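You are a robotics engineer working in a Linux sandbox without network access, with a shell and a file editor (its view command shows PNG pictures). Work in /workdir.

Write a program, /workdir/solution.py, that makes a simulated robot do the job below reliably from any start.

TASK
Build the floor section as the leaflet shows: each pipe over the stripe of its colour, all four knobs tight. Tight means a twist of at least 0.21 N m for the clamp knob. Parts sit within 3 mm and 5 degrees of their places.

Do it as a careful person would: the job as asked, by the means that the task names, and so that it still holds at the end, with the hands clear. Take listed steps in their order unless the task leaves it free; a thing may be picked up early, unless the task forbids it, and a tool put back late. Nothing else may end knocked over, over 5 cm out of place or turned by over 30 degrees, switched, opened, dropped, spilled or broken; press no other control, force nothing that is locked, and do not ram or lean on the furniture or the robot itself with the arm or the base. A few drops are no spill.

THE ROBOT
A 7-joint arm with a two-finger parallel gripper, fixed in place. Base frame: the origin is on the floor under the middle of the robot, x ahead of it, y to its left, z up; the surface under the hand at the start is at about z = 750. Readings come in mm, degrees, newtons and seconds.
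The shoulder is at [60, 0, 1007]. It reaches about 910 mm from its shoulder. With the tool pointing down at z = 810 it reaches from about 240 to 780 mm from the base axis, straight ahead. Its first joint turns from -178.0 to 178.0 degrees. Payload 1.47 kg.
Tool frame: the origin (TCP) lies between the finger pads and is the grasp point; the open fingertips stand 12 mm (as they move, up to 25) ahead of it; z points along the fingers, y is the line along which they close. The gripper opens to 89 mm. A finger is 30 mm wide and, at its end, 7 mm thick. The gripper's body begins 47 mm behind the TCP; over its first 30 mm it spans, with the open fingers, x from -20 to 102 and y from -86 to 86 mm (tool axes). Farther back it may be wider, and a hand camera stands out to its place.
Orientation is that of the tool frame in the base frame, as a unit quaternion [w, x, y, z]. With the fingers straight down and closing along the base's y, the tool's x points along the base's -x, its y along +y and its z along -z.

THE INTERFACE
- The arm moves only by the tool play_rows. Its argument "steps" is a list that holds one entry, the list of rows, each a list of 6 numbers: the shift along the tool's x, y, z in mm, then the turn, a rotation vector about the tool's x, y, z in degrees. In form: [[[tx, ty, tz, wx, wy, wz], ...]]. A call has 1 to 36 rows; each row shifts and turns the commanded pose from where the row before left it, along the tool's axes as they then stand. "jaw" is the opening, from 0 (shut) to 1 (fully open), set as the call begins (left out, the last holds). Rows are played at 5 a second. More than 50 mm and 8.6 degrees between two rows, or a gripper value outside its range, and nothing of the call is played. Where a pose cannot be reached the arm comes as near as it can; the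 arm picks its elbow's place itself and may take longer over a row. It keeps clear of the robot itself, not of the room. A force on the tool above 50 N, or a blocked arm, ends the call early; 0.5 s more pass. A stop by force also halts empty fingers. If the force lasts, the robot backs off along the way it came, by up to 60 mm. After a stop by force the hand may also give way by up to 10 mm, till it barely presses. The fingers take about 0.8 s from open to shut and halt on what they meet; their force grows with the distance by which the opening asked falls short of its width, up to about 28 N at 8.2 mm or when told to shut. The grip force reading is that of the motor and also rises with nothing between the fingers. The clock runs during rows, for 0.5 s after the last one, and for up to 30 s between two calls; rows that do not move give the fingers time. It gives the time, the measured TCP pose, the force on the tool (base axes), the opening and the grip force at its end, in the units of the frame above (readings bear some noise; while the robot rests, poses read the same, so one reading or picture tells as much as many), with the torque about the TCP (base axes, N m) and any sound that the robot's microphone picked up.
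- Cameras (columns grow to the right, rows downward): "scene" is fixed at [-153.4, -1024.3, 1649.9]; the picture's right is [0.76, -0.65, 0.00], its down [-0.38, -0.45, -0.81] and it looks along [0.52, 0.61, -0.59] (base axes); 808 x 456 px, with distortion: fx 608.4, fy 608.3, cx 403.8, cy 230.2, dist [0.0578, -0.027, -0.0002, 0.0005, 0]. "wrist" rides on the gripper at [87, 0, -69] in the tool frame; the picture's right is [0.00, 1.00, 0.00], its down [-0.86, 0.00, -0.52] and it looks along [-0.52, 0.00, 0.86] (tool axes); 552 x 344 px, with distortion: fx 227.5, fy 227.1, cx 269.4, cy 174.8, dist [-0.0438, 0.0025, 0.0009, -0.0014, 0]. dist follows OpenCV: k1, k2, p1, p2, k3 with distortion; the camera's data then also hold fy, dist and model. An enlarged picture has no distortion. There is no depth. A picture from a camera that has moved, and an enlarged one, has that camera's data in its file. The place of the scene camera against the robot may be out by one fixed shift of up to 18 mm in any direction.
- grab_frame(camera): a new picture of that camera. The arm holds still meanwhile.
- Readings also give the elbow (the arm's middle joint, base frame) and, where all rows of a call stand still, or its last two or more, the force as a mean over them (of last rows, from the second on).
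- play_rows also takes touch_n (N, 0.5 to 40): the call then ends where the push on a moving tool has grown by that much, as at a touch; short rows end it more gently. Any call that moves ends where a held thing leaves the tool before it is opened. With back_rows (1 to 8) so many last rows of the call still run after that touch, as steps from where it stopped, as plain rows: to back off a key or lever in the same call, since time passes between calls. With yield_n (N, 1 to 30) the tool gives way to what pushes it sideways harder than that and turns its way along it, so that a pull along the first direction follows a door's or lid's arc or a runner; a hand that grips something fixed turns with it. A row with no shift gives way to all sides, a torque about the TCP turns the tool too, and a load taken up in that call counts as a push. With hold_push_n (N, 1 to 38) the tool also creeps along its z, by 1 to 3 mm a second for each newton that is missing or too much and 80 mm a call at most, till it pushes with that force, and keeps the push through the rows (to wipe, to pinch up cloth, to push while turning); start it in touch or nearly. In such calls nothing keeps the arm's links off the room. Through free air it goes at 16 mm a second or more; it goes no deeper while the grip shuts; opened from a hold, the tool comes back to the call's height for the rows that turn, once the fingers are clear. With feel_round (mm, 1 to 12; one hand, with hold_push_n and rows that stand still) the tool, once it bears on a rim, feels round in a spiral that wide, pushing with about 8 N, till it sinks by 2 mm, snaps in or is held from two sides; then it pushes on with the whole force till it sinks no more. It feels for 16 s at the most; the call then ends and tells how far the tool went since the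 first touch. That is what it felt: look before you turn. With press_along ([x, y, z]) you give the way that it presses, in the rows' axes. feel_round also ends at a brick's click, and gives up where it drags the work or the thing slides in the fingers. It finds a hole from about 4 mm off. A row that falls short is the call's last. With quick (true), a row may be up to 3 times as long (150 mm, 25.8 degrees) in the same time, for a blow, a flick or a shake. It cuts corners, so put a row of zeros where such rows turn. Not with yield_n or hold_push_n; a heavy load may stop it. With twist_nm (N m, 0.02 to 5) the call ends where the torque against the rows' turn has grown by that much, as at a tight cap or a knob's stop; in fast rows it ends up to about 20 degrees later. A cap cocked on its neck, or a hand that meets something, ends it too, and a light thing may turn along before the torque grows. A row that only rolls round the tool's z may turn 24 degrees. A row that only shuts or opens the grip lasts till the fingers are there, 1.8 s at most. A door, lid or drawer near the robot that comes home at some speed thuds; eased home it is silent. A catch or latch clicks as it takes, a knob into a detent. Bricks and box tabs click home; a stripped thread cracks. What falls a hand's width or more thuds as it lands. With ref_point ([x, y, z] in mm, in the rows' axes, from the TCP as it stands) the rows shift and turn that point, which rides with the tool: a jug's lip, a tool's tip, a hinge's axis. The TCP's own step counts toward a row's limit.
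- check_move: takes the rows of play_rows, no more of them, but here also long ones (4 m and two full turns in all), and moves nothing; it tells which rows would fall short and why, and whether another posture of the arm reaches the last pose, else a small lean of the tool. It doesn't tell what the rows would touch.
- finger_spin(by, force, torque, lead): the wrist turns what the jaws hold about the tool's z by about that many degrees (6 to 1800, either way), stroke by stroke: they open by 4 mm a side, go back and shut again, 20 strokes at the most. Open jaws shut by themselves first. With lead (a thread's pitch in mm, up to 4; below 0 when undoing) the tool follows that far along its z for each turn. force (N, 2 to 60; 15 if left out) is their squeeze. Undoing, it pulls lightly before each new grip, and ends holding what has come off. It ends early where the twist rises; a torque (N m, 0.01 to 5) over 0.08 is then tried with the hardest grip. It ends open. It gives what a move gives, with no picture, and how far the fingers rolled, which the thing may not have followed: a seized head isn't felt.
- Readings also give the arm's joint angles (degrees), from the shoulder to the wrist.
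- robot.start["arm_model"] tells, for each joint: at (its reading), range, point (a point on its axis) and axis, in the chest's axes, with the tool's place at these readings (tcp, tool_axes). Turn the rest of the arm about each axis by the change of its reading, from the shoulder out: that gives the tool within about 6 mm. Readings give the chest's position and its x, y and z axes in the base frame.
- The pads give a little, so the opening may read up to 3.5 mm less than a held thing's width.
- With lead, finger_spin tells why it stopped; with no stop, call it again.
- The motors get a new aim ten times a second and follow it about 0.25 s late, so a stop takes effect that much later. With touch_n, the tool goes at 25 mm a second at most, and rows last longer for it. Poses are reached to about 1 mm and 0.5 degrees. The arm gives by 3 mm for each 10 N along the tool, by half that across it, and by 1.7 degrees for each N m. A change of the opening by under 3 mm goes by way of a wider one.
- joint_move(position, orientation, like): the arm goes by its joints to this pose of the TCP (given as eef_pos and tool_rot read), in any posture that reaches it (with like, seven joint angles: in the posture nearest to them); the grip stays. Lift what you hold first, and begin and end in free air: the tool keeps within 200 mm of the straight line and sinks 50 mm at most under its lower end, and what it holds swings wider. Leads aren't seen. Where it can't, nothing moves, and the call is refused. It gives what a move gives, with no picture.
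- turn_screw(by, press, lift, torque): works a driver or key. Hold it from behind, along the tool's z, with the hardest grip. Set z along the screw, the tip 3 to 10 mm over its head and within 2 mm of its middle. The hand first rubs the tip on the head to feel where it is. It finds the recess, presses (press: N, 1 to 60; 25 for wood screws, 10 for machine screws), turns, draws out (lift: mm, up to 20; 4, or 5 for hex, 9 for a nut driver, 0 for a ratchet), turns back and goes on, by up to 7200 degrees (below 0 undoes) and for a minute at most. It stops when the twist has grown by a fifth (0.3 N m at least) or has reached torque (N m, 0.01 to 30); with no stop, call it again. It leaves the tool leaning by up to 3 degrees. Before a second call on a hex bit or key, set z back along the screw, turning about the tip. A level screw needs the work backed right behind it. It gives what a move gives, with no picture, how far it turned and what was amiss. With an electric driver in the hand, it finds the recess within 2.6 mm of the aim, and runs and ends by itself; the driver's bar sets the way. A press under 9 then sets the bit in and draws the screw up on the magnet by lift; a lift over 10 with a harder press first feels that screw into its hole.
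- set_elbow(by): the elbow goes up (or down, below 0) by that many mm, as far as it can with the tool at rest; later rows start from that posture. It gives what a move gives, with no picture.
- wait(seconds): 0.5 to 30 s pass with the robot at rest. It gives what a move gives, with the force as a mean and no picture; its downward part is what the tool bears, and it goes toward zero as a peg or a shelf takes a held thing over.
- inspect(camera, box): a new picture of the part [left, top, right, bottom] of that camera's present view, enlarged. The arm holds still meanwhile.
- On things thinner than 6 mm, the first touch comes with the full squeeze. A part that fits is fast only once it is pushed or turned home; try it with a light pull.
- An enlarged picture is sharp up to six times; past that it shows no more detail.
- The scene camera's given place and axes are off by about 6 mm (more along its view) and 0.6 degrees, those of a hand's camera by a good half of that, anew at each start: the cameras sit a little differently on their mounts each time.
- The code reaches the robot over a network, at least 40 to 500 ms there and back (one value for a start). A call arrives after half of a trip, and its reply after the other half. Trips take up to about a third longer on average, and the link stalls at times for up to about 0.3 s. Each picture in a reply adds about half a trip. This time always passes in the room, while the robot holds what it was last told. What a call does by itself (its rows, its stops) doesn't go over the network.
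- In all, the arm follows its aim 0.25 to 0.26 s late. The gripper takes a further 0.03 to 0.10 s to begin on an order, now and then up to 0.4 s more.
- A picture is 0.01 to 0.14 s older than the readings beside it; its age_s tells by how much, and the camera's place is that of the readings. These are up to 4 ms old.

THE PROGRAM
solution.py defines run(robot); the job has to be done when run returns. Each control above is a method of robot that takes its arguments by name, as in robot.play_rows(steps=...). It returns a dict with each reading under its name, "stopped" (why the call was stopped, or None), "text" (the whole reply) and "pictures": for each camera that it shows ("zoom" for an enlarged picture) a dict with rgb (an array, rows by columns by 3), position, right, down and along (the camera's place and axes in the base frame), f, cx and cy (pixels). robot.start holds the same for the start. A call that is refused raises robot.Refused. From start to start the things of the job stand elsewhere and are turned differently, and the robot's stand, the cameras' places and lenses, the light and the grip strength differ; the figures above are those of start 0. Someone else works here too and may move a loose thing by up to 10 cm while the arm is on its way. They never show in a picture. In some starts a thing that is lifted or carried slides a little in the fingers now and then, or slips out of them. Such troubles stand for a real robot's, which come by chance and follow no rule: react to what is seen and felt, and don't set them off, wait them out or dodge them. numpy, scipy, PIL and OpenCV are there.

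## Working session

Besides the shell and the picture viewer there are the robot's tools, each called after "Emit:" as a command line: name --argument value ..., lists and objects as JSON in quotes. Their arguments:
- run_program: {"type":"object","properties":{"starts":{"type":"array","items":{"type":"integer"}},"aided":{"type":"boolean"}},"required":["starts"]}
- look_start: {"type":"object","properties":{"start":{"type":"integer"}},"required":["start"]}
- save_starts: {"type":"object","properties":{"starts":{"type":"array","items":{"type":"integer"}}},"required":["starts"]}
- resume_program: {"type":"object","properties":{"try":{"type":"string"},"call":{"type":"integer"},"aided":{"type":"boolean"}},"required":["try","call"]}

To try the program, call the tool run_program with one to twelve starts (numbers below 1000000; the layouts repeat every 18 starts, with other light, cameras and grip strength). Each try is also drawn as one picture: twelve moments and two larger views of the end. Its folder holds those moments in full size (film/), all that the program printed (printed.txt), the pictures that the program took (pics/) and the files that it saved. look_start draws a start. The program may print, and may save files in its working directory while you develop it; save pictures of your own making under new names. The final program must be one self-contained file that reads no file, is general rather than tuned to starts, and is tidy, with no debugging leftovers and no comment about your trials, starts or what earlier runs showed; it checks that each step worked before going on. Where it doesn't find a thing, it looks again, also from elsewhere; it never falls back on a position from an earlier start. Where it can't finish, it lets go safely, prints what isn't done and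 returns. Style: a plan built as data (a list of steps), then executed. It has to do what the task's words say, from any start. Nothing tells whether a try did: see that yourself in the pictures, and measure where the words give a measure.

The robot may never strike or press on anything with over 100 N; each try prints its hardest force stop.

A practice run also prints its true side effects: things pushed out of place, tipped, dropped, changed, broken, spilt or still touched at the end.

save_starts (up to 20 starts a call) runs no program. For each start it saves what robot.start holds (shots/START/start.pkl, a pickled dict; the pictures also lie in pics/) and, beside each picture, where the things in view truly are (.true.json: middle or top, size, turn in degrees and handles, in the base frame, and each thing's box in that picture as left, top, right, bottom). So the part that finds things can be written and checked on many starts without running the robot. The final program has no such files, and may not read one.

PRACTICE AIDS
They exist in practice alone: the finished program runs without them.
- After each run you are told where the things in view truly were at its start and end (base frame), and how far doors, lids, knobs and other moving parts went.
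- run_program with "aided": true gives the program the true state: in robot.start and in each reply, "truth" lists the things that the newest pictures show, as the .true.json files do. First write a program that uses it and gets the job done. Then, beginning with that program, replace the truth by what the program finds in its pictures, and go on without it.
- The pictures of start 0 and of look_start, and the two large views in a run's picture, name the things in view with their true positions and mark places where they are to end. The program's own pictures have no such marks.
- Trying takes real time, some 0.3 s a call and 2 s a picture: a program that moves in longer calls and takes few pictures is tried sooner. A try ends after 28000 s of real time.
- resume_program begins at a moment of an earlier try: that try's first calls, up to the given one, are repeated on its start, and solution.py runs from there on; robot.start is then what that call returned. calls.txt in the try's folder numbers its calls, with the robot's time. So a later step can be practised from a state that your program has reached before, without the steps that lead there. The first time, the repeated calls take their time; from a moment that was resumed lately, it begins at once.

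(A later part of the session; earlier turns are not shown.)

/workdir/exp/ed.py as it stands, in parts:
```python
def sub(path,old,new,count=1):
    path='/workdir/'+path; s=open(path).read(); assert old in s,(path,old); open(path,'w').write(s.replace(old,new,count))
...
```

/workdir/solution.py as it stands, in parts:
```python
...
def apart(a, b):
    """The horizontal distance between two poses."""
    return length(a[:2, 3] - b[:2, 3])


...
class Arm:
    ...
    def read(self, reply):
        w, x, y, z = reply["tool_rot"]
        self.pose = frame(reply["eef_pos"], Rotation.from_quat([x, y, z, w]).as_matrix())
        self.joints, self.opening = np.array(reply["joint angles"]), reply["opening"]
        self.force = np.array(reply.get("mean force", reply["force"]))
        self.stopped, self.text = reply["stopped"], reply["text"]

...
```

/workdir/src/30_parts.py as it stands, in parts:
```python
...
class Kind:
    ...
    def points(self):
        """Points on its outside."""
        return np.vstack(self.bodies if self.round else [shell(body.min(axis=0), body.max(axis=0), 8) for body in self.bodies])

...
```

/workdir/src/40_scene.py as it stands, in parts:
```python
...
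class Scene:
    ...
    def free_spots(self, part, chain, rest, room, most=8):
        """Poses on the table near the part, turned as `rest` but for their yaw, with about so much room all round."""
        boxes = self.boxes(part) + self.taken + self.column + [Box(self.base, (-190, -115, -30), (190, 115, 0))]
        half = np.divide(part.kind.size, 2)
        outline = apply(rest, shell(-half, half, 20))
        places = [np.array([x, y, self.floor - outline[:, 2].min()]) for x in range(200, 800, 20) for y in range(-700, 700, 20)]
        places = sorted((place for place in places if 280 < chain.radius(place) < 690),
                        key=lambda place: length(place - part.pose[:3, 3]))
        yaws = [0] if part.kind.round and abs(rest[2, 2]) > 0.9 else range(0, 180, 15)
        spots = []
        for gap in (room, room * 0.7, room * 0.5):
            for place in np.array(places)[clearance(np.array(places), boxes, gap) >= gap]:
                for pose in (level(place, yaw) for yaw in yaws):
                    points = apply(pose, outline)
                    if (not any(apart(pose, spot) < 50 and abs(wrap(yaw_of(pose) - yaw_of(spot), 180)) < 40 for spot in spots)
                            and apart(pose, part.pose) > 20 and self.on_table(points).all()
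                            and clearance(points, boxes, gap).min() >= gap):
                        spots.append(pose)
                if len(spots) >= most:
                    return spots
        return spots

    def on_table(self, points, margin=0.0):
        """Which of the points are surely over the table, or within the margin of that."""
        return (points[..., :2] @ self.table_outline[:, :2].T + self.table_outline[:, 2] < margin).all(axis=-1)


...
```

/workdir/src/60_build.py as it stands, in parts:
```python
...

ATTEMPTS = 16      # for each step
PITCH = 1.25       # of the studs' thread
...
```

```bash
cd /workdir; cat /tmp/e4.log | tail -5; ls -la data/*.pkl | grep -v pal2; ps aux | grep e4 | head -3; cat src/35_find.py
```

```text
-rw-r--r-- 1 agent agent   99967 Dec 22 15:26 data/res0.pkl
-rw-r--r-- 1 agent agent   83107 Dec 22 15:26 data/res1.pkl
-rw-r--r-- 1 agent agent   22461 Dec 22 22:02 data/set.pkl

# ----------------------------------------------------------------------------- finding things

class Chart:
    """A grid over a part of the table, in which views are laid over one another."""

    def __init__(self, views, low, high, screens=(), step=2.0):
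        self.views, self.low, self.high, self.screens, self.step = views, low, high, screens, step
        self.xy = np.stack(np.meshgrid(np.arange(low[0], high[0], step), np.arange(low[1], high[1], step)), axis=-1)

    def covers(self, pose):
        return bool((pose[:2, 3] > self.low).all() and (pose[:2, 3] < self.high).all())

    def cells(self, z):
        return np.dstack([self.xy, z + 0 * self.xy[..., 0]])

    def layers(self, z, tint):
        """For each view, how strong each cell would be in the tint if it were at the height z."""
        cells = self.cells(z)
        for view in self.views:
            layer = sample(view.tinted(tint), view.project(cells))
            seen = np.isfinite(layer)
            seen[seen] = ~hidden(view.eye, cells[seen], self.screens)
            yield np.where(seen, layer, np.nan)

    def peaks(self, score, apart_by, least, most):
        """The highest cells, so many mm apart."""
        score, size = np.nan_to_num(score).astype(np.float32), 2 * round(apart_by / self.step) + 1
        tops = np.argwhere((score >= cv2.dilate(score, np.ones((size, size)))) & (score > least))
        return sorted(map(tuple, tops), key=lambda cell: -score[cell])[:most]

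    def slopes(self, z, tint, power):
        """The direction of the edges at the height z as a complex number, the mean of all views."""
        total, count = 0, 0
        for layer in self.layers(z, tint):
            along_y, along_x = np.gradient(cv2.GaussianBlur(layer, (0, 0), 0.8))
            slope = along_x + 1j * along_y
            seen, slope = np.isfinite(slope), np.nan_to_num(slope)
            total, count = total + (slope / (np.abs(slope) + FAINT * 0.6)) ** power, count + seen
        return total / np.maximum(count, 1)

    def matches(self, look, z, period, most):
        """The best level poses at the height z for the lines of `look`, which repeat after a turn by `period`."""
        points, tints, power = look.marks[0], look.marks[3], 2 if look.either else 1
        spots, inward = points[:, 0] + 1j * points[:, 1], -look.outward[:, 0] - 1j * look.outward[:, 1]
        margin, (rows, columns) = int(np.abs(spots).max() / self.step) + 2, self.xy.shape[:2]
        fields = [(np.pad(self.slopes(z, tint, power).astype(np.complex64), margin), (tints == tint).all(axis=1))
                  for tint in np.unique(tints, axis=0)]
        best, best_yaw = np.full((rows, columns), -1.0, np.float32), np.zeros((rows, columns))
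        for yaw in np.arange(0, period, math.degrees(1.5 / margin)):
            spin, score = np.exp(1j * math.radians(yaw)), np.zeros((rows, columns), np.float32)
            for values, chosen in fields:
                for cell, normal in zip(np.round(spots[chosen] * spin / self.step), (inward[chosen] * spin) ** power):
                    x, y = int(cell.real) + margin, int(cell.imag) + margin
                    window = values[y:y + rows, x:x + columns]
                    score += window.real * np.float32(normal.real) + window.imag * np.float32(normal.imag)
            best_yaw[score > best] = yaw
            best = np.maximum(best, score)
        return [level([*self.xy[cell], z], best_yaw[cell]) for cell in self.peaks(best / len(points), 12, 0.1, most)]

    def blobs(self, z, tint, radius):
        """The points at the heights z where a patch of about that radius stands out in the tint, the clearest first."""
        total, count = 0, 0
        for layer in self.layers(z, tint):
            seen, size = np.isfinite(layer).astype(np.float32), 0.65 * radius / self.step
            inner, outer = (cv2.GaussianBlur(np.nan_to_num(layer), (0, 0), blur) / cv2.GaussianBlur(seen, (0, 0), blur).clip(1e-3)
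                            for blur in (size, 2 * size))
            total, count = total + seen * (inner - outer), count + seen
        cells = self.cells(z)
        return np.reshape([cells[cell] for cell in self.peaks(total / np.maximum(count, 1), radius, 0.012, 400)], (-1, 3))


def clarity(view, ends):
    """How clearly the view shows an edge along each of the lines; NaN where it can't tell."""
    spots = view.project(ends[:, :1] + (ends[:, 1:] - ends[:, :1]) * np.linspace(0.1, 0.9, 8)[:, None])
    normals = unit(spots[:, -1:] - spots[:, :1])[..., ::-1] * [1, -1]
    step = Look(either=True).contrast(view, spots, normals, None, 1.5)
    seen = np.isfinite(step).sum(axis=1)
    return np.nansum(step / (step + 3 * FAINT), axis=1) / np.where(seen > 3, seen, np.nan)


def matched_edges(one, two):
    """The lines in space that would explain a straight edge in each of the two views."""
    rays = [view.rays(view.segments) for view in (one, two)]
    planes = [unit(np.cross(pair[:, 0], pair[:, 1])) for pair in rays]
    i, j = np.nonzero(np.abs(planes[0] @ planes[1].T - 0.74) < 0.25)  # neither the same plane nor opposed

    def cut(view, pairs, other, normals):
        reach = (normals @ (other.eye - view.eye))[:, None] / ((pairs * normals[:, None]).sum(axis=2) + 1e-9)
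        return view.eye + pairs * reach.clip(0, 2000)[..., None]

    first, second = cut(one, rays[0][i], two, planes[1][j]), cut(two, rays[1][j], one, planes[0][i])
    way = first[:, 1:] - first[:, :1]
    shares = (((second - first[:, :1]) * way).sum(axis=2) / ((way ** 2).sum(axis=2) + 1e-9)).clip(0, 1)
    shared = (shares[:, 1] - shares[:, 0]) * np.linalg.norm(way[:, 0], axis=1)
    return (first[:, :1] + way * shares[..., None])[shared > 12]


def between_edges(ends, worth, width, size):
    """The strips of that width and at most that size that lie between two of the lines.

    Gives, the worthiest first, the pose of each and how far along it the middle of the whole may lie.
    """
    ways, middles = unit(ends[:, 1] - ends[:, 0]), ends.mean(axis=1)
    spans = np.linalg.norm(ends[:, 1] - ends[:, 0], axis=1)
    i, j = np.nonzero(np.triu(np.abs(ways @ ways.T) > 0.99, 1))
    x = unit(ways[i] * spans[i, None] ** 2 + ways[j] * (spans[j] ** 2 * np.sign((ways[i] * ways[j]).sum(axis=1)))[:, None])
    along = ((np.concatenate([ends[i], ends[j]], axis=1) - middles[i, None]) * x[:, None]).sum(axis=2)
    across = middles[j] - middles[i] - x * along[:, 2:].mean(axis=1, keepdims=True)
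    slack = size - np.ptp(along, axis=1)
    fits = (np.abs(np.linalg.norm(across, axis=1) - width) < 2.2 + width / 40) & (slack > -6)
    for k in sorted(np.flatnonzero(fits), key=lambda k: -worth[i[k]] * worth[j[k]]):
        z = unit(np.cross(x[k], across[k]))
        z = z if z[2] > 0 else -z
        middle = middles[i[k]] + across[k] / 2 + x[k] * (along[k].min() + along[k].max()) / 2
        yield frame(middle, np.c_[x[k], np.cross(z, x[k]), z]), max(slack[k], 0) / 2 + 3


def flattened(pose):
    """The pose, turned till the steepest of its axes is vertical."""
    rising = np.abs(pose[2, :3]).argmax()
    axis = pose[:3, rising] * np.sign(pose[2, rising])
    return frame(pose[:3, 3], turn(unit(np.cross(axis, UP)) * math.degrees(math.acos(min(axis[2], 1)))) @ pose[:3, :3])


def table_like(colours):
    """Which of the colours, given against the table's, could be the table in light or shade."""
    return (np.abs(colours @ WOODY) < 0.16) & (colours @ LIGHT > -0.65)


class Finder:
    """Finds parts in a set of views, beside what the scene already holds."""

    def __init__(self, views, scene, *without):
        self.views, self.scene, self.screens = views, scene, scene.boxes(*without)

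    def near(self, point, most=4):
        """The views that show the point best: steeply and closely."""
        def merit(view):
            return view.scale(point) * unit(view.eye - point)[2] ** 4
        return sorted((view for view in self.views if view.shows(point)), key=merit, reverse=True)[:most]

    def rated(self, ends, sources):
        """The lines that could be edges of a part, and their worth: their length, as far as other views bear them out."""
        heights = ends[..., 2] - self.scene.floor
        ends = ends[((heights > 0) & (heights < 200)).all(axis=1) & (np.abs(unit(ends[:, 1] - ends[:, 0])[:, 2]) < 0.75)]
        for view in sources:
            ends = ends[~hidden(view.eye, ends.mean(axis=1), self.screens)]
        if not len(ends):
            return ends, np.zeros(0)
        votes = np.array([np.where(hidden(view.eye, ends.mean(axis=1), self.screens), np.nan, clarity(view, ends))
                          for view in self.views if view not in sources] + [np.full(len(ends), 0.3)])
        return ends, np.nanmean(votes, axis=0) ** 2 * np.linalg.norm(ends[:, 1] - ends[:, 0], axis=1)

    def edges(self):
        """Lines in space that two views show, with their worth."""
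        found = [self.rated(matched_edges(*pair), pair) for pair in itertools.combinations(self.views, 2)
                 if pair[0].shows(pair[1].ground(pair[1].centre, self.scene.floor))]
        return [np.concatenate(column) for column in zip((np.zeros((0, 2, 3)), np.zeros(0)), *found)]

    def slid(self, kind, pose, slack):
        """The fit of a part that may lie anywhere within the slack along its length."""
        spans = np.eye(6)[np.argmax(kind.size)] * slack
        return locate(self.near(pose[:3, 3]), kind.all_round or kind.look, pose, spans, [2] * 6, pose[:3, :3], self.screens,
                      [3, 3, 3, 6, 3, 3])

    def flat_fits(self, kind, chart, strip, z):
        """Fits of the part as it would lie at the level z with that face up."""
        width, height, turn_up = strip
        size = max(kind.size)
        face = Look([slab(size / 2, width / 2, 0, kind.look.tint)], either=kind.look.either, spacing=1 + size / 40)
        poses = chart.matches(face, z + height - apply(turn_up, kind.points())[:, 2].min(), 180, 10 + 2 * KIT[kind])
        return [self.slid(kind, pose @ frame([0, 0, -height]) @ turn_up, size / 8) for pose in poses
                if clearance(pose[None, :3, 3], self.screens)[0] > 0]

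    def free_edges(self, chart):
        """The edges over the chart that belong to no known thing, the worthiest first, and their worth."""
        ends, worth = self.edges
        middles = ends.mean(axis=1)
        free = np.flatnonzero(((middles[:, :2] > chart.low) & (middles[:, :2] < chart.high)).all(axis=1)
                              & (clearance(middles, self.screens, 3) > 2))
        best = free[np.argsort(-worth[free])[:1200]]
        return ends[best], worth[best]

    def hinged_fits(self, chart, evidence):
        """Fits of a guard that shows only one long edge clearly: its plate is swung round each such edge."""
        seeds, tried, plate = [], [], Look([Line(rectangle(-39.8, 39.8, 0, 43.2, 0)[1:])], either=True, spacing=3.0)
        for start, end in self.free_edges(chart)[0]:
            middle, way = (start + end) / 2, unit(end - start)
            if len(seeds) < 150 and length(end - start) < 86 and not any(
                    abs(way @ other) > 0.98 and length(np.cross(middle - place, other)) < 3 and length(middle - place) < 30
                    for place, other, _ in seeds):
                seeds.append((middle, way, length(end - start)))
        for (middle, way, span), side, swing in itertools.product(seeds, (1, -1), (-36, 0, 36)):
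            across, twists = unit(np.cross(UP, way)), lattice([43 - span / 2, 0, 0, 16, 0, 0], [3, 1, 1, 8, 1, 1])
            hinge = frame(middle, np.c_[side * way, side * across, np.cross(way, across)]) @ turned([swing, 0, 0])
            scores = sweep(self.near(middle), plate, hinge, twists, 1.2, hinge[:3, :3], self.screens)
            pose = nudged(hinge, twists[scores.argmax()], hinge[:3, :3]) @ frame([0, 21.6, -8.25])
            points = apply(pose, GUARD_BODIES[0])
            if points[:, 2].min() > self.scene.floor - 4 and clearance(points * 0.8 + points.mean(axis=0) * 0.2, self.screens).min() > -1:
                tried.append((scores.max() + evidence.fill(self.near(middle), pose) / 2, pose))
        return [self.finished(GUARD, twin) for _, pose in sorted(tried, key=lambda item: -item[0])[:20] for twin in GUARD.twins(pose)]

    def leaning_fits(self, kind, chart):
        """Fits of the part with one of its long faces between two edges in space."""
        (ends, worth), fits = self.free_edges(chart), []
        for width, height, turn_up in kind.strips:
            kept = []
            for pose, slack in itertools.islice(between_edges(ends, worth, width, max(kind.size)), 1500):
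                if not height:
                    pose = kind.plain(pose @ turn_up) @ inverse(turn_up)
                if len(kept) < 25 and not any(
                        (np.abs((pose[:3, :3] * other[:3, :3]).sum(axis=0)) > [0.997, 0.98, 0]).all()
                        and (np.abs(apply(inverse(other), pose[:3, 3])) < [reach, 4, 5]).all() for other, reach in kept):
                    kept.append((pose, slack))
            fits += [self.slid(kind, pose @ frame([0, 0, -height]) @ turn_up, slack) for pose, slack in kept]
        return fits

    def dowel_fits(self, chart):
        """Fits of standing dowels, at patches of their size and colour."""
        points = chart.blobs(self.scene.level_under(chart.cells(self.scene.floor)) + 20, WOODY, 5)
        points = [point for point in points[clearance(points, self.screens) > 3] if self.coloured(DOWEL, frame(point))]
        return [locate(self.near(point), DOWEL.look, frame(point), [8, 8, 0, 0, 0, 0], [1] * 6, screens=self.screens)
                for point in points[:60]]

    def knob_fits(self, chart, z):
        """Fits of knobs at the dark discs above the level z."""
        discs = [pose for pose in chart.matches(Look([Line(ring(15.5, 0), -LIGHT)]), z + 15, 1, 60)
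                 if clearance(pose[None, :3, 3], self.screens)[0] > 3 and self.coloured(KNOB, pose)]
        upright = sorted((locate(self.near(disc[:3, 3]), KNOB.look, shifted(disc, -5 * UP), [12, 12, 0, 0, 0, 15], [2, 2, 1, 1, 1, 15],
                                 screens=self.screens) for disc in discs[:20]), key=Fit.merit, reverse=True)
        return upright + [fit for best in upright[:5] for fit in self.tumbled(best.pose[:3, 3])]

    def colour_poses(self, kind, chart, evidence, most):
        """Poses that cover the patches of the part's colour."""
        axis, poses = 2 if kind.round else 0, []
        for cloud in evidence.patches(chart, most + 2):
            kept = []
            for pose in evidence.climb(self.near(cloud.mean(axis=0), 5), cloud):
                if not any(length((pose - other)[:3, 3]) < 3 and abs(pose[:3, axis] @ other[:3, axis]) > 0.98 for other in kept):
                    kept.append(pose)
            poses += [twin for pose in kept[:3] for twin in kind.twins(pose)]
            poses += [fit.pose for fit in self.tumbled(kept[0][:3, 3])] if kind is KNOB else []
        return poses

    def edge_fits(self, kind, chart, evidence):
        """Lists of fits, for the likeliest ways to rest first."""
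        if kind is DOWEL:
            yield self.dowel_fits(chart)
        if kind is KNOB:
            for rise in (0, BASE_THICKNESS, 55, 85, 105):
                yield self.knob_fits(chart, self.scene.floor + rise)
        for strip, z in itertools.product(kind.strips, self.scene.levels(kind)):
            yield self.flat_fits(kind, chart, strip, z)
        if kind.strips:
            yield self.leaning_fits(kind, chart)
        if kind is GUARD:
            fine = Chart(chart.views, chart.low, chart.high, chart.screens, 1.0)
            yield [self.slid(kind, pose @ frame([0, 0, -40]) @ ENDS[1], 2) for z in self.scene.levels(kind)
                   for pose in fine.matches(Look([GUARD_END], spacing=2.0), z + 80, 360, 6)]
            yield self.hinged_fits(chart, evidence)

    def guesses(self, kind, chart, evidence, most):
        """Lists of rough poses: by colour, if the part's is known, and then by edges."""
        if evidence.maps:
            yield self.colour_poses(kind, chart, evidence, most)
        for fits in self.edge_fits(kind, chart, evidence):
            fits = [fit for fit in fits if fit.support > 0.35 and (kind is GUARD or self.coloured(kind, fit.pose))]
            yield [fit.pose for fit in sorted(fits, key=Fit.merit, reverse=True)[:8 + 4 * most]]

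    def tumbled(self, point):
        """The fits of a knob at about that point, for the ways it could be turned that match best."""
        views, shifts = self.near(point), lattice([6, 6, 6, 0, 0, 0], [3] * 6)
        tried = []
        for tilt, step in ((0, 360), (25, 60), (50, 30), (90, 30), (135, 45), (180, 360)):
            for yaw, spin in itertools.product(range(0, 360, step), (0, 30)):
                pose = frame(point) @ turned([0, 0, yaw], [0, tilt, 0], [0, 0, spin])
                scores = sweep(views, KNOB.look, pose, shifts, 2, screens=self.screens)
                tried.append((scores.max(), nudged(pose, shifts[scores.argmax()])))
        tried.sort(key=lambda item: -item[0])
        poses = [pose for _, pose in tried[:3]] + [next(pose for _, pose in tried if pose[2, 2] * sign > 0.99) for sign in (1, -1)]
        return [settle(views, KNOB.look, pose, [3, 3, 3, 12, 12, 20], 3, pose[:3, :3], self.screens) for pose in poses]

    def refit(self, part, span=4.0):
        """The fit of a part that may have been shifted and turned a little on its support."""
        swing = 30 if part.kind is KNOB else min(20, math.degrees(1.5 * span / max(part.kind.size[:2])))
        if part.kind is DOWEL:
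            swing = 0 if abs(part.pose[2, 2]) > 0.9 else 15
        return locate(self.near(part.pose[:3, 3]), part.look(), part.pose, [span, span, 0, 0, 0, swing],
                      [span / 4, span / 4, 1, 1, 1, max(swing / 6, 0.3)], screens=self.screens)

    def finished(self, kind, pose):
        """The exact fit from a rough pose; it is level where the part lies flat on the table or the base."""
        views, look, fit = self.near(pose[:3, 3]), kind.all_round or kind.look, Fit(pose, 0, 0)
        for reach in (3, 2):
            fit = settle(views, look, fit.pose, [3, 3, 3, 6, 4, 4], reach, fit.pose[:3, :3], self.screens)
        pose = kind.plain(fit.pose)
        flat = flattened(pose)
        gap = apply(flat, kind.points())[:, 2].min() - self.scene.level_under(pose[:3, 3])
        if abs(gap) < 4 and np.abs(apply(flat, kind.points()) - apply(pose, kind.points())).max() < 5:
            levelled = self.refit(Part(kind, shifted(flat, -gap * UP)), 2)
            if levelled.support > fit.support - 0.1:
                return Fit(levelled.pose, max(levelled.support, fit.support), fit.count)
        return Fit(pose, fit.support, fit.count)

    def coloured(self, kind, pose):
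        """Whether the views show the part's colour at the pose."""
        tint, least, most = kind.shade
        inside = apply(pose, np.outer(np.linspace(-0.4, 0.4, 9), np.diag(kind.size)[np.argmax(kind.size)]))
        shades = np.concatenate([np.zeros(0)] + [
            (view.colour(inside) - view.brightness() - self.scene.table_colour)[~hidden(view.eye, inside, self.screens)] @ tint
            for view in self.near(pose[:3, 3])])
        shades = shades[np.isfinite(shades)]
        return len(shades) > 0 and least < np.median(shades) < most

    def possible(self, kind, fit):
        """Whether the part rests on something there, cuts into nothing and doesn't owe its edges to another thing."""
        points, middle = apply(fit.pose, kind.points()), apply(fit.pose, kind.bodies[0].mean(axis=0))
        if not self.scene.on_table(middle, 120):
            return False
        height, gap = points[:, 2].min() - self.scene.floor, clearance(points, self.screens).min()
        if fit.support > 0.8 and fit.fill > 0.25:
            return points[self.scene.on_table(points), 2].min(initial=middle[2]) > self.scene.floor - 5
        edges = apply(fit.pose, (kind.all_round or kind.look).edges(self.near(fit.pose[:3, 3])[0], fit.pose)[0])
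        borrowed = np.sum(clearance(edges, self.screens) < 0.3) > 0.45 * len(edges) and fit.fill < 0.25
        return height > -5 and gap > -12 and min(height, gap) < 14 and clearance(middle[None], self.screens)[0] > 0 and not borrowed

    def credible(self, kind, fit, others):
        """Whether the fit is good enough, and is not one of those other parts once more."""
        if fit.score() < 0.68 or fit.fill <= -0.15 * (kind is GUARD) or fit.count <= 20 or not self.near(fit.pose[:3, 3]):
            return False
        shared = np.mean(clearance(apply(fit.pose, kind.skin[0]), [part.box() for part in others]) < 1.5)
        return shared < 0.4 and self.possible(kind, fit)

    def judged(self, fit, evidence):
        fit.fill = evidence.fill(self.near(fit.pose[:3, 3], 5), fit.pose)
        return fit

    def find(self, kind, chart, most, hints=()):
        """Up to so many parts of that kind on the chart. Sure ones are taken at once, doubtful ones at the end."""
        parts, fits, evidence = [], [], Evidence(self.views, self.scene, kind)

        def accept(least):
            for fit in sorted(fits, key=Fit.rank, reverse=True):
                if len(parts) < most and fit.support > least and self.credible(kind, fit, self.scene.placed(kind) + parts):
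                    parts.append(Part(kind, fit.pose, fit.support > 0.8 and fit.pose[2, 2] > 0.995))
                    parts[-1].fit = fit
                    self.screens = self.screens + [parts[-1].box(1)]

        for poses in itertools.chain([hints], self.guesses(kind, chart, evidence, most)):
            for pose in poses:
                fits.append(self.judged(self.finished(kind, pose), evidence))
                fits[-1].support -= 0.1 * sum(other.kind is kind and other.box().distance(fits[-1].pose[:3, 3]) < 0
                                              for other in self.scene.refuted)
            accept(0.88)
            if len(parts) == most:
                break
        accept(0.5)
        self.fits = fits
        return parts

    def fixture(self, blocks, lines, chart):
        """Boxes round the fixture that is made of these blocks, if the views show it."""
        look = Look([Line(rectangle(low[0], high[0], low[1], high[1], high[2]), RUDDY) for low, high in blocks] + lines, spacing=3.0)
        fits = [locate(self.near(pose[:3, 3]), look, pose, [6, 6, 0, 0, 0, 2], [1.5, 1.5, 1, 1, 1, 1], screens=self.screens)
                for pose in chart.matches(look, self.scene.floor - blocks[0][0][2], 180, 8)]
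        best = max(fits, key=Fit.merit, default=None)
        self.fit = best
        return [Box(best.pose, *block) for block in blocks] if best and best.support > 0.6 else []
```

```bash
cd /workdir; cat src/30_parts.py src/33_colour.py; cat exp/e4.py
```

```text
# ----------------------------------------------------------------------------- the kit

TABLE = 750.0  # roughly; the true height is felt
BASE_THICKNESS = 26.0
STUD_HEIGHT = 91.0
JOIST_ROWS = (-125.0, 0.0, 125.0)
HOLES = [(x, y) for x in JOIST_ROWS for y in (60.0, -60.0)]
BATTEN_ROWS = (68.0, -68.0)
STUDS = [(x, y) for y in BATTEN_ROWS for x in (-60.0, 60.0)]
STRIPE_ROWS = (-18.0, 18.0)  # red, blue


def cylinder(radius, half, chamfer=0.0):
    return np.vstack([ring(r, s * z) for r, z in ((radius, half - chamfer), (radius - chamfer, half)) for s in (-1, 1)])


def knob_rim(z, inset=0.0):
    angle = np.radians(np.add.outer(np.arange(0, 360, 60), [-14, -7, 0, 7, 14]).ravel())
    radius = np.tile([15.9, 16.75, 17.0, 16.75, 15.9], 6) - inset
    return np.c_[radius * np.cos(angle), radius * np.sin(angle), 0 * angle + z]


def turned(*vectors):
    """The pose after these turns, each about the axes that the one before has left."""
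    return frame(rotation=functools.reduce(np.matmul, map(turn, vectors), np.eye(3)))


def faces(lines, *poses):
    return [line.placed(pose) for pose in poses for line in lines]


def slab(x, y, z, *tints):
    return Line(rectangle(-x, x, -y, y, z), *tints)


def bores(radius, z, middles):
    return [Line(ring(radius, z, middle, 16)[::-1]) for middle in middles]


def stripes(*tints):
    return [Line(rectangle(-100, 100, y - 6, y + 6, 0), tint, tint) for y, tint in zip(STRIPE_ROWS, tints)]


AS_IT_IS, OVER = turned(), turned([180, 0, 0])
SIDES = turned([90, 0, 0]), turned([0, 0, 180], [90, 0, 0])
ENDS = turned([0, 90, 0]), turned([0, -90, 0])
RESTS = AS_IT_IS, OVER, *SIDES, *ENDS

STRIPES = Look(stripes(RUDDY, BLUISH), spacing=3.0)
BASE = Look(stripes(-GREEN, -GREEN) + [slab(150, 95, 0, PALE)] + bores(6.2, 0, HOLES))
STUD_TOPS = [Line(ring(3, STUD_HEIGHT, middle, 12), ANY, ANY) for middle in STUDS]
HOLE = Look([Line(ring(6.2, -2, count=32)[::-1])])  # in the axes of a seated dowel
LEAFLET = Look(bodies=[np.array([[x, y, z] for x, z in ((0, 0), (150, 260)) for y in (-210, 210)], float)], tint=BLUISH)

JOIST_TOP = [Line(rectangle(a, b, -18.7, 18.7, 31.5), PALE, PALE) for a, b in ((-92.4, -26.6), (-9.4, 9.4), (26.6, 92.4))]
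JOIST_SIDE = Line(np.array([[x, y, 19] for x, y in [
    (-92.5, -31), (92.5, -31), (92.5, 31), (26.6, 31), (26.6, 14.5), (9.4, 14.5), (9.4, 31),
    (-9.4, 31), (-9.4, 14.5), (-26.6, 14.5), (-26.6, 31), (-92.5, 31), (-92.5, -31)]]))
JOIST_FACES = (JOIST_TOP + faces([JOIST_SIDE], *SIDES) + faces([slab(31, 18.7, 93)], *ENDS)
               + faces([slab(92.4, 18.7, 31.5)] + bores(6.2, 31.5, [(-60, 0), (60, 0)]), OVER))
GUARD_TOP = [slab(39.8, 21.6, 9.25, ANY, ANY)]
GUARD_LEGS = [Line(rectangle(x, x + 12, y, y + 1.5, 9.25)) for x in (-40, 28) for y in (-21.6, 20.1)]
GUARD_BODIES = [corners((-40, -22, 7.25), (40, 22, 9.25))] + [corners((x, y, -9.25), (x + 12, y + 2, 7.25))
                                                              for x in (-40, 28) for y in (-22, 20)]
GUARD_END = Line(np.array([[x, y, 40] for x, y in [(-9.25, -21.6), (9.25, -21.6), (9.25, -20.1), (-7.75, -20.1), (-7.75, 20.1),
                                                   (9.25, 20.1), (9.25, 21.6), (-9.25, 21.6), (-9.25, -21.6)]]))
GUARD_FACES = (GUARD_TOP + faces([slab(39.8, 21.6, -7.75)] + GUARD_LEGS, OVER)
               + faces([GUARD_END], ENDS[0], turned([0, 0, 180]) @ ENDS[0]))
BATTEN_TOP = [slab(149.7, 24.75, 9, RUDDY)] + bores(5.5, 9, [(-60, 0), (60, 0)])
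BATTEN_FACES = faces(BATTEN_TOP, AS_IT_IS, OVER) + faces([slab(149.7, 8.75, 25)], *SIDES)
KNOB_BODIES = [np.vstack([knob_rim(9.6, 1.5), knob_rim(8.1), knob_rim(-1.2), knob_rim(-2.6, 1.5)]), cylinder(10, 4) - 6 * UP]
KNOB_RING = [Line(ring(6.2, 10, count=20), PALE, PALE), Line(ring(4.05, 10, count=12)[::-1], PALE, PALE)]


@dataclass(eq=False)
class Kind:
    """A kind of part. Its axes: z up as it stands in the section, x along its greatest width."""
    name: str
    size: tuple
    shade: tuple            # (tint, least, most): its colour against the table's
    look: Look              # as it stands upright
    all_round: Look = None  # as it lies any way, if that is another
    strips: tuple = ()      # its long faces: (width, their height over its middle, its turn when they face up)
    round: bool = False     # about its z
    depth: float = 12.0     # how far the fingertips reach down its sides
    shallow: float = 0.0    # a lesser depth that will do where there is no room for that
    offsets: tuple = (0,)   # where along it the fingers may take hold, the best first
    entry: float = 18.0     # how far above its seat it first meets the section
    drop: float = 0.0       # how far above its seat it may be let go
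    rolls: tuple = (0,)     # how far the hand may roll about its x to take it
    ends: tuple = ()        # the offsets that serve when it has fallen over, if those are others
    stopover: tuple = ()    # the turn from upright in which it is set down if one move can't right it

    def box(self, pose, margin=0.0):
        half = np.divide(self.size, 2) + margin
        return (Rod if self in PIPES else Box)(pose, -half, half)

    def points(self):
        """Points on its outside."""
        return np.vstack(self.bodies if self.round else [shell(body.min(axis=0), body.max(axis=0), 8) for body in self.bodies])

    def bodies(self):
        """The convex pieces that it is made of, the main one first."""
        half = np.divide(self.size, 2)
        return GUARD_BODIES if self is GUARD else self.look.bodies or [corners(-half, half)]

    def skin(self):
        """Points spread evenly over its faces, and their normals, each as long as half the area that it stands for."""
        hulls, random, count = [ConvexHull(body) for body in self.bodies], np.random.default_rng(0), 120
        triangles = np.concatenate([hull.points[hull.simplices] for hull in hulls])
        areas = np.linalg.norm(np.cross(triangles[:, 1] - triangles[:, 0], triangles[:, 2] - triangles[:, 0]), axis=1) / 2
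        chosen = random.choice(len(areas), 30 * count, p=areas / areas.sum())
        points = (random.dirichlet([1, 1, 1], len(chosen))[..., None] * triangles[chosen]).sum(axis=1)
        normals = np.concatenate([hull.equations[:, :3] for hull in hulls])[chosen]
        order = np.lexsort([points[:, np.argmax(self.size)], np.abs(normals).argmax(axis=1)])[15::30]
        return points[order], normals[order] * areas.sum() / count / 2

    def twins(self, pose):
        """The pose, and those in which the part has much the same outline."""
        flip = frame([0, 0, np.ptp(self.bodies[0][:, 2]) + 2 * self.bodies[0][:, 2].min()]) @ OVER
        spins = [AS_IT_IS, turned([0, 0, 30])] if self is KNOB else [AS_IT_IS]
        return [pose @ side @ spin for side in ([AS_IT_IS, flip] if self in (JOIST, GUARD, KNOB) else [AS_IT_IS]) for spin in spins]

    def plain(self, pose):
        """Of the poses that are all one for this kind, the one that is nearest to upright."""
        if self in (DOWEL, BATTEN) and pose[2, 2] < 0:
            pose = pose @ OVER
        if self in PIPES:
            return pose @ turned([math.degrees(math.atan2(-pose[2, 1], pose[2, 2])), 0, 0])
        if self is DOWEL or (self is KNOB and abs(pose[2, 2]) < 0.95):
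            spin, step = math.degrees(math.atan2(pose[2, 1], pose[2, 0])), 60 if self is KNOB else 1e-6
            return pose @ turned([0, 0, spin - wrap(spin - 90, step) - 90])
        return pose

    def turns(self):
        """The turns after which it sits in the same way."""
        yaws = range(0, 360, 15 if self.round else 180)
        return [turned([0, 0, yaw], [flip, 0, 0]) for flip in ((0, 180) if self in (DOWEL, BATTEN) else (0,)) for yaw in yaws]


DOWEL = Kind("dowel", (10, 10, 40), (WOODY, 0.2, 1.3), Look(bodies=[cylinder(4.8, 20, 1)], tint=WOODY, spacing=2.0),
             strips=[(9.6, 0, ENDS[0])], round=True, depth=17, offsets=(11, -11, 0, 18, -18), drop=7)
JOIST = Kind("joist", (186, 38, 63), (WOODY, 0.03, 0.7), Look(JOIST_TOP, tint=PALE), Look(JOIST_FACES, either=True, spacing=5.0),
             strips=[(37.4, 31.5, AS_IT_IS), (37.4, 31.5, OVER), (62, 19, SIDES[0]), (62, 19, turned([-90, 0, 0]))],
             depth=28, shallow=11, offsets=(0, 35, -35, 65, -65), entry=22, stopover=(0, 90, 0))
RED_PIPE, BLUE_PIPE = PIPES = [
    Kind(name, (320, 16, 16), (tint, 0.6, 9), Look(bodies=[cylinder(8, 160)[:, ::-1]], tint=tint, spacing=3.0),
         strips=[(16, 0, AS_IT_IS)], offsets=(74, -74, 48, -48, 140, -140), entry=17, rolls=(0, 12, -12, 24, -24))
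    for name, tint in (("red pipe", RUDDY), ("blue pipe", BLUISH))]
GUARD = Kind("guard", (80, 44, 18.5), (WOODY, -1, 0.3), Look(GUARD_TOP, either=True, spacing=3.0),
             Look(GUARD_FACES, either=True, spacing=3.0), strips=[(43.2, 9.25, AS_IT_IS), (43.2, -7.75, OVER)],
             depth=5, offsets=(0, 20, -20), entry=17, drop=2.5, ends=(32, -32), stopover=(0, 88, 0))
BATTEN = Kind("batten", (300, 50, 18), (RUDDY, 0.2, 1.0), Look(BATTEN_TOP, tint=RUDDY, spacing=5.0),
              Look(BATTEN_FACES, either=True, spacing=5.0), strips=[(49.5, 9, AS_IT_IS), (17.5, 25, SIDES[0])],
              offsets=(0, 25, -25, 90, -90), entry=28, stopover=(55, 0, 0))
KNOB = Kind("knob", (33, 33, 20), (LIGHT, -9, -0.4), Look(KNOB_RING, KNOB_BODIES, -LIGHT, spacing=2.0),
            round=True, shallow=7, entry=10, drop=7.5, stopover=(90, 0, 0))
KIT = {RED_PIPE: 1, BLUE_PIPE: 1, JOIST: 3, BATTEN: 2, GUARD: 3, KNOB: 4, DOWEL: 6}

# The dowel holder and the pipe rest: their blocks, measured from the middle of their tops, and their other lines.
FIXTURES = [([((-92, -18, -20), (92, 18, 0))], bores(5.8, 0, [(x, 0) for x in range(-75, 76, 30)])),
            ([((-102, -6, -16), (102, 6, -11))] + [((x - 8, low, -16), (x + 8, high, 0)) for x in (-110, 110)
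                                                   for low, high in ((-40, -33), (-13.5, 13.5), (33, 40))], [])]


@dataclass(eq=False)
class Part:
    kind: Kind
    pose: np.ndarray
    sure: bool = True  # whether it was seen clearly

    def box(self, margin=0.0):
        return self.kind.box(self.pose, margin)

    def upright(self):
        return self.pose[2, 2] > 0.995

    def look(self):
        return self.kind.look if self.upright() else self.kind.all_round or self.kind.look

    def lies_under(self, box):
        half, rising = np.multiply(self.kind.size, 0.38), np.abs(self.pose[2, :3]).argmax()
        low, high = -half, half.copy()
        low[rising] = high[rising] = self.kind.size[rising] / 2 * np.sign(self.pose[2, rising])
        top = apply(self.pose, shell(low, high, 8))
        return min(box.distance(top + UP * rise).min() for rise in range(0, 60, 10)) < -1.5


@dataclass(eq=False)
class Step:
    """Does one thing with the part that belongs in a seat, a pose in the axes of the base's top face."""
    action: str
    name: str
    kind: Kind = None
    seat: np.ndarray = None


def leaflet_plan():
    """The steps of the leaflet, in its order."""
    stages = [(DOWEL, [level([x, y, 2]) for x, y in HOLES]),
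              (JOIST, [level([x, 0, 31.5], 90) for x in JOIST_ROWS]),
              (RED_PIPE, [level([0, STRIPE_ROWS[0], 54])]),
              (BLUE_PIPE, [level([0, STRIPE_ROWS[1], 54])]),
              (GUARD, [level([x, 0, 56], 90) for x in JOIST_ROWS]),
              (BATTEN, [level([0, y, 72]) for y in BATTEN_ROWS]),
              (KNOB, [level([x, y, 91]) for x, y in STUDS])]
    steps = []
    for kind, seats in stages:
        steps += [Step("fit", f"{kind.name} {number}", kind, seat) for number, seat in enumerate(seats, 1)]
        steps += [Step("inspect", "pipes and guards")] * (kind is GUARD)
    steps += [Step("tighten", step.name, step.kind, step.seat) for step in steps if step.kind is KNOB]
    return steps + [Step("inspect", "the section")]

# ----------------------------------------------------------------------------- telling things by their colours

class Palette:
    """The colours that each material showed in the survey, as histograms over brightness and two hues."""
    SHAPE = (18, 96, 96)

    def __init__(self):
        self.shares = {}

    def learn(self, views, scene):
        things, samples, random = scene.things(), collections.defaultdict(list), np.random.default_rng(0)
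        cells = np.array([(x, y, scene.floor) for x in range(100, 900, 8) for y in range(-750, 850, 8)])
        for view in views:
            for material, box in things:
                if view.shows(box.pose[:3, 3]):
                    points = apply(box.pose, random.uniform(-0.7, 0.7, (200, 3)) * box.half)
                    others = [other for _, other in things if other is not box]
                    samples[material].append(view.colour(points)[~hidden(view.eye, points, others)])
            bare = cells[np.isfinite(view.colour(cells)[:, 0])]
            bare = bare[~hidden(view.eye, bare, [Box(box.pose, -box.half - 3, box.half + 3) for _, box in things])]
            for material, chosen in (("table", scene.on_table(bare)), ("beyond", ~scene.on_table(bare))):
                samples[material] += [view.colour(bare[chosen])] if chosen.any() else []
        for material, colours in samples.items():
            colours = np.concatenate(colours)
            bins = self.bins(colours[np.isfinite(colours[:, 0])])
            counts = np.bincount(bins, minlength=math.prod(self.SHAPE)).reshape(self.SHAPE) / max(len(bins), 1)
            self.shares[material] = (0.75 * gaussian_filter(counts, 1) + 0.25 * gaussian_filter(counts, (3, 1.6, 1.6))).ravel()

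    def share(self, material, bins):
        return self.shares[material][bins] if material in self.shares else 0.0

    def bins(self, colours):
        colours = np.nan_to_num(colours)
        light, hues = colours.mean(axis=-1, keepdims=True) * 5.5 - 13.5, np.arcsinh(2 * np.diff(colours)) * 25 + 54
        return np.ravel_multi_index(np.moveaxis(np.concatenate([light, hues], axis=-1).astype(int), -1, 0), self.SHAPE, mode="clip")


class Evidence:
    """What the colours in the views say for (1) or against (-1) a part of one kind, beside the things that are known."""

    def __init__(self, views, scene, kind, *without):
        self.scene, self.kind, self.things = scene, kind, scene.things(*without)
        self.points, self.faces = kind.skin
        self.maps = {view: self.mapped(view) for view in views if kind in scene.palette.shares}

    def mapped(self, view):
        """For every second pixel, its vote and how far its ray gets before it meets a known thing."""
        scene, share, colours = self.scene, self.scene.palette.share, np.log(view.image[::2, ::2]) / GAMMA
        bins, blank = scene.palette.bins(colours), np.isnan(colours[..., 0])
        spots = np.stack(np.meshgrid(*(2 * np.arange(count) for count in bins.shape[::-1])), axis=-1)
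        rays, ground = view.rays(spots), view.ground(spots, scene.floor)
        depth = np.linalg.norm(ground - view.eye, axis=-1) * ~blank
        known, bare, telling = np.zeros(bins.shape), ~blank, ~blank
        for material, box in self.things:
            way, radius = box.pose[:3, 3] - view.eye, length(box.half) + 4
            near = rays @ way > (math.sqrt(way @ way - radius ** 2) if length(way) > radius else -math.inf)
            outer, inner = (box.entry(view.eye, rays[near], margin) for margin in (2, -2))
            known[near] = np.maximum(known[near], np.isfinite(outer) * share(material, bins[near]))
            depth[near] = np.minimum(depth[near], inner)
            bare[near] &= np.isinf(inner) | (material not in ("base", JOIST, BATTEN))
            telling[near] &= np.isinf(outer) | (material != "leaflet")
        table = bare * np.maximum(share("table", bins), ~scene.on_table(ground) * share("beyond", bins))
        odds = np.log((share(self.kind, bins) + 1e-5) / (np.maximum(known, table) + 1e-4))
        votes = np.sign(odds) * np.clip((np.abs(odds) - 0.7) / 2, 0, 1) * telling
        if self.kind is GUARD:  # it may mirror the table
            votes[(votes < 0) & (table >= known)] *= 0.15
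        return np.dstack([cv2.GaussianBlur(votes, (0, 0), 0.8), depth]).astype(np.float32)

    def votes(self, view, points):
        """The votes on the points, and which of them the view shows."""
        found = sample(self.maps[view], view.project(points) / 2)
        seen = np.linalg.norm(points - view.eye, axis=-1) < found[..., 1] + 2
        return np.where(seen, found[..., 0], 0), seen

    def cover(self, views, rotations, places):
        """For each pose, the sum of the votes over the part's silhouettes, and their area."""
        points, total, area = (self.points @ rotations.transpose(0, 2, 1) + places[:, None]).astype(np.float32), 0, 0
        for view in views:
            weights = np.abs((unit(view.eye - places)[:, None] @ rotations)[:, 0] @ self.faces.T)
            votes, seen = self.votes(view, points)
            total, area = total + (weights * votes).sum(axis=1), area + (weights * seen).sum(axis=1)
        return total, area

    def fill(self, views, pose):
        """The mean vote on the part at that pose; it counts for less where little of it is seen."""
        if not self.maps:
            return 0.2
        if self.kind is GUARD and abs(pose[2, 0]) > 0.98:  # on end, it mirrors what stands round it
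            return 0.01
        total, area = self.cover(views, pose[None, :3, :3], pose[None, :3, 3])
        return float(np.sum(total) / (np.sum(area) + 0.1 * np.linalg.norm(self.faces, axis=1).sum()))

    def patches(self, chart, most):
        """Clouds of points in space on which the views agree, the clearest first."""
        _, width, size = sorted(self.kind.size)
        step = 4 if size < 100 else 6
        lines = [np.arange(a, b, step) for a, b in zip([*chart.low, self.scene.floor + 3], [*chart.high, self.scene.floor + 135])]
        grid, total, count = np.stack(np.meshgrid(*lines), axis=-1).astype(np.float32), 0, 0
        for view in self.maps:
            votes, seen = self.votes(view, grid)
            total, count = total + votes, count + seen
        volume = np.maximum(total / (count + 1.5), 0) ** 2
        smooth, random = gaussian_filter(volume, width / 3 / step), np.random.default_rng(0)
        for _ in range(most):
            peak = np.unravel_index(smooth.argmax(), smooth.shape)
            if smooth[peak] < 0.01:
                return
            distance = np.linalg.norm((grid - grid[peak]) * [1, 1, 0.6], axis=-1)
            weights = volume[distance < 0.4 * size + 5] ** 2
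            yield random.choice(grid[distance < 0.4 * size + 5], 3000, p=weights / weights.sum()).astype(float)
            smooth[distance < 0.6 * size + 10] = 0

    def climb(self, views, cloud):
        """The poses that cover the most votes: many are tried through the cloud, and the best are improved step by step."""
        random, count, size = np.random.default_rng(0), len(cloud), np.array(self.kind.size)
        rests = np.array([rest[:3, :3] for rest in RESTS[:6 if size.max() < 200 else 4]])
        leans = random.normal(0, 22, (count, 3)) * [1, 1, 0] * (random.random((count, 1)) < 0.5)
        rotations = turns(leans) @ turns(random.uniform(0, 360, (count, 1)) * UP) @ random.choice(rests, count)
        places = cloud - (rotations @ random.choice(0.7 * self.points, count)[..., None])[..., 0]
        rotations, places = rotations[:, None], places[:, None]
        degrees = np.degrees(3 / np.sqrt(size @ size - size ** 2))  # that move its outside by about 1 mm
        for stride, kept in zip(np.geomspace(6 + size.max() / 30, 0.6, 25), np.geomspace(60, 8, 25).astype(int)):
            places[..., 2] -= np.minimum((rotations[..., 2, :] @ self.points.T).min(axis=-1) + places[..., 2] - self.scene.floor, 0)
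            scores = self.cover(views, rotations.reshape(-1, 3, 3), places.reshape(-1, 3))[0].reshape(places.shape[:2])
            lines = np.argsort(-scores.max(axis=1))[:kept]
            rotations, places = (values[lines, scores.argmax(axis=1)[lines]][:, None] for values in (rotations, places))
            steps = random.normal(0, stride, (kept, 720 // kept, 6)) * (random.random((kept, 720 // kept, 6)) < 0.45)
            steps[:, 0] = 0
            rotations, places = rotations @ turns(steps[..., 3:] * degrees), places + (rotations @ steps[..., :3, None])[..., 0]
        return list(map(frame, places[:, 0], rotations[:, 0]))
exec(open('/workdir/exp/e2.py').read())
from multiprocessing import Pool
S=[s for s in pickle.load(open('/workdir/data/set.pkl','rb')) if s[2][:3] in sys.argv[1:]]
def job(s):
    name,n,k,t=s; kind=K[k]; R,sc,views,chart=setup(name,n)
    F=Finder(views,sc); F.credible=lambda *a:False; F.find(kind,chart,1); F0=Finder(views,sc); out=[]
    for f in F.fits:
        if f.support>.5 and f.count>20 and F0.near(f.pose[:3,3]) and F0.possible(kind,f) and np.mean(clearance(apply(f.pose,kind.skin[0]),[p.box() for p in sc.placed(kind)])<1.5)<.4:
            out.append((f.support,f.count,f.fill,right(kind,f.pose,t),length(f.pose[:3,3]-t[0]) if t else 999,f.pose))
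    return s,out
pickle.dump(Pool(2).map(job,S,1),open('/workdir/data/fits_'+'_'.join(sys.argv[1:])+'.pkl','wb'))
```

```bash
cd /workdir; python3 - <<'E'
exec(open('/workdir/exp/ed.py').read())
sub('src/30_parts.py','stopover=(0, 88, 0)','stopover=(0, 91.5, 0)')
sub('src/40_scene.py','and apart(pose, part.pose) > 20 and self.on_table(points).all()','and apart(pose, part.pose) > 20 and self.on_table(points, -np.ptp(points[:, 2]) * gap / room).all()')
sub('src/60_build.py','ATTEMPTS = 16 ','ATTEMPTS = 24 ')
E
cat exp/build.sh; cat exp/log.py; sh exp/build.sh exp/log.py; python3 -c "import ast;ast.parse(open('solution.py').read())"; cp -r src src_v029
```

```text
cd /workdir; cat src/*.py "$@" > solution.py; python3 -m py_compile solution.py

# ---- development logging
import re, time as _time, pickle as _pickle
np.set_printoptions(suppress=True,linewidth=200,precision=1)
_STD=('clock','eef_pos','tool_rot','force','moment','opening','grasp_force','joint angles','elbow','chest position','chest axes',"joints allow a turn about the tool's z of",'mean force')
class _Spy:
    def __init__(s,robot): s.r=robot; s.start=robot.start; s.Refused=robot.Refused; s.n=0; s.pic=0; s.clock=0; s.truth=None; s.f=open('log.txt','w'); s.b=None; s.state={}
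    def __getattr__(s,name):
        def call(**k):
            s.n+=1
            try: r=getattr(s.r,name)(**k)
            except s.Refused as e:
                s.say(f'REFUSED {name} {e}'); raise
            s.clock=r.get('clock',s.clock)
            if name=='inspect':
                s.pic+=1; s.truth=r.get('truth'); b=s.b; sc=b.scene
                P=lambda ps:[(p.kind.name,p.pose.copy()) for p in ps]
                s.state[s.n]=dict(eef=b.arm.pose[:3,3].copy(),op=b.arm.opening,mount=b.rig.mount,err=b.rig.mount_error,base=None if sc.base is None else sc.base.copy(),floor=sc.floor,colour=sc.table_colour,
                    leaflet=[(x.pose,x.half) for x in sc.leaflet],loose=P(sc.loose),built=P(sc.built.values()),fixtures=[(x.pose,x.half) for x in sc.fixtures],taken=[(x.pose,x.half) for x in sc.taken],missed=list(sc.missed),outline=sc.table_outline,held=P([b.rig.held] if b.rig.held else []),truth=s.truth)
                _pickle.dump(s.state,open('state.pkl','wb'))
            else:
                extra=[l.replace("the force on the tool changed by as much as was asked; the commanded pose now lies on the row's line, as far along as the tool got",'TOUCH') for l in r['text'].split('\n') if l.split(':')[0] not in _STD and 'stops so far' not in l and not l.startswith('truth')]
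                o={a:b for a,b in k.items() if a not in('steps','position','orientation','like')}
                s.f.write(f"   #{s.n} t{s.clock:.0f} {name} {len(k['steps'][0]) if 'steps' in k else ''} {o} {r['eef_pos']} F{r['force']} op{r['opening']} g{r['grasp_force']} {str(extra or '')[:400]}\n"); s.f.flush()
            return r
        return call
    def say(s,t): s.f.write(f'#{s.n} t{s.clock:.0f} {t}\n'); s.f.flush()
_spy=None
def _tw(T): return np.r_[T[:3,3],turn_of(T[:3,:3])]
def _wrap(cls,name,fmt,always=False):
    old=getattr(cls,name)
    def new(self,*a,**k):
        before=_spy.b and _spy.b.rig.held; r=None; ok=False
        if always: self.debug=None
        try:
            r=old(self,*a,**k); ok=True
            return r
        finally:
            if ok or (always and self.debug):
                _spy.before=before
                try: _spy.say(f'{name} '+fmt(self,r,*a,**k))
                except Exception as e: _spy.say(f'{name} logfail {e!r}')
    setattr(cls,name,new)
_print=print
def print(*a):
    import sys,traceback
    e=sys.exc_info()[1]
    if e is not None and not isinstance(e,(Trouble,_spy.Refused)): _spy.say('CRASH '+traceback.format_exc()); a=('CRASH',str(e)[:60])
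    _spy.say('PRINT '+' '.join(map(str,a)))
    if not str(a[0]).endswith(': done'): _print(f'#{_spy.n} t{_spy.clock:.0f}',*a)
def _parts(ps): return ' | '.join(f'{p.kind.name} {p.pose[:3,3]} y{yaw_of(p.pose):.0f} t{math.degrees(math.acos(np.clip(p.pose[2,2],-1,1))):.0f} {p.fit.support if hasattr(p,"fit") else -1:.2f}'+_true(p.kind,p.pose) for p in ps)
_rev=Scene.review
def _review(s,views,chart,*a):
    before=list(s.loose); built=set(s.built); t=_time.process_time(); _rev(s,views,chart,*a)
    _spy.say(f'review {len(views)} views at {np.add(chart.low,chart.high)/2} r{(chart.high[0]-chart.low[0])/2:.0f} {_time.process_time()-t:.0f}s GONE {[(p.kind.name,p.pose[:3,3].round().tolist()) for p in before if p not in s.loose]} UNBUILT {[x.name for x in built-set(s.built)]} NEW {_parts([p for p in s.loose if p not in before])} MISSING {[k.name for k in KIT if s.missing(k)]}')
Scene.review=_review
def _true(kind,P):
    T=[t for t in _spy.truth or [] if t['name'].endswith(kind.name)]
    if not T: return ''
    t=min(T,key=lambda t:length(P[:3,3]-t['centre'])); return f" TRUE-est {t['centre']-P[:3,3]} tilt {t['tilt']}"
def _hold(s,r,*a):
    still,slid,moved=s.debug; H=_spy.before.pose; T=s.arm.pose
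    f=lambda F:f'{F.support:.2f} {(inverse(T)@F.pose)[:3,3]-H[:3,3]} r{turn_of((inverse(T)@F.pose)[:3,:3]@H[:3,:3].T)[1]:.1f}'
    return f'{_spy.before.kind.name} still {f(still)} slid {f(slid)} {"MOVED" if moved else ""}'+_true(_spy.before.kind,T@H)
_wrap(Surveyor,'take_stock',lambda s,r,v:f'fixtures {len(s.scene.fixtures)} '+re.sub(' TRUE[^|]*',' ',_parts(s.scene.loose)))
_wrap(Builder,'aim_at',lambda s,r,m:f'{m.part.kind.name} sup {s.debug.support:.2f} n {s.debug.count}',True)
_wrap(Scene,'seat_fit',lambda s,r,st,v,*a:f'{st.name} views {len(v)} sup {r.support:.2f} n {r.count} d {_tw(inverse(s.base@st.seat)@r.pose)[[0,1,5]]}')
_sd=Builder.set_down
def _s2(s,spot): _spy.say(f'set_down at {_tw(spot)} tool {s.arm.chain.polar(spot@inverse(s.rig.held.pose))}'); _sd(s,spot)
Builder.set_down=_s2
_wrap(Surveyor,'calibrate_camera',lambda s,r,o:f'{s.rig.mount_error.round(2).tolist()} base {_tw(s.scene.base)}')
_wrap(Surveyor,'track_base',lambda s,r,*a,**k:f'{r} {np.r_[s.scene.base[:2,3],yaw_of(s.scene.base)].round(2).tolist()}')
_wrap(Builder,'take',lambda s,r,m:f'{m.part.kind.name} at {_tw(m.part.pose)} cost {m.cost:.1f} held {_tw(s.rig.held.pose)}'+_true(m.part.kind,m.part.pose))
_wrap(Builder,'check_hold',_hold,True)
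_wrap(Arm,'home_in',lambda s,r,g:f'{_tw(inverse(g)@s.pose).round(2).tolist()} aim {_tw(inverse(g)@s.aim)}')
_peck=Builder.peck
def _p(s,g,k):
    if k is DOWEL: _spy.say(f'mark {s.debug[0].support:.2f} n {s.debug[0].count} {(s.debug[0].pose-s.debug[1])[:2,3]}')
    return _peck(s,g,k)
Builder.peck=_p
Builder.note=lambda s,t:_spy.say(t)
_init=Builder.__init__
def _i(s,r): _init(s,r); _spy.b=s; s.failures=(Exception,)
Builder.__init__=_i
_run=run
def run(robot):
    global _spy
    _spy=_Spy(robot); t=_time.process_time()
    _run(_spy)
    _print('calls',_spy.n,'pics',_spy.pic,'clock',_spy.clock,'cpu',round(_time.process_time()-t))
```

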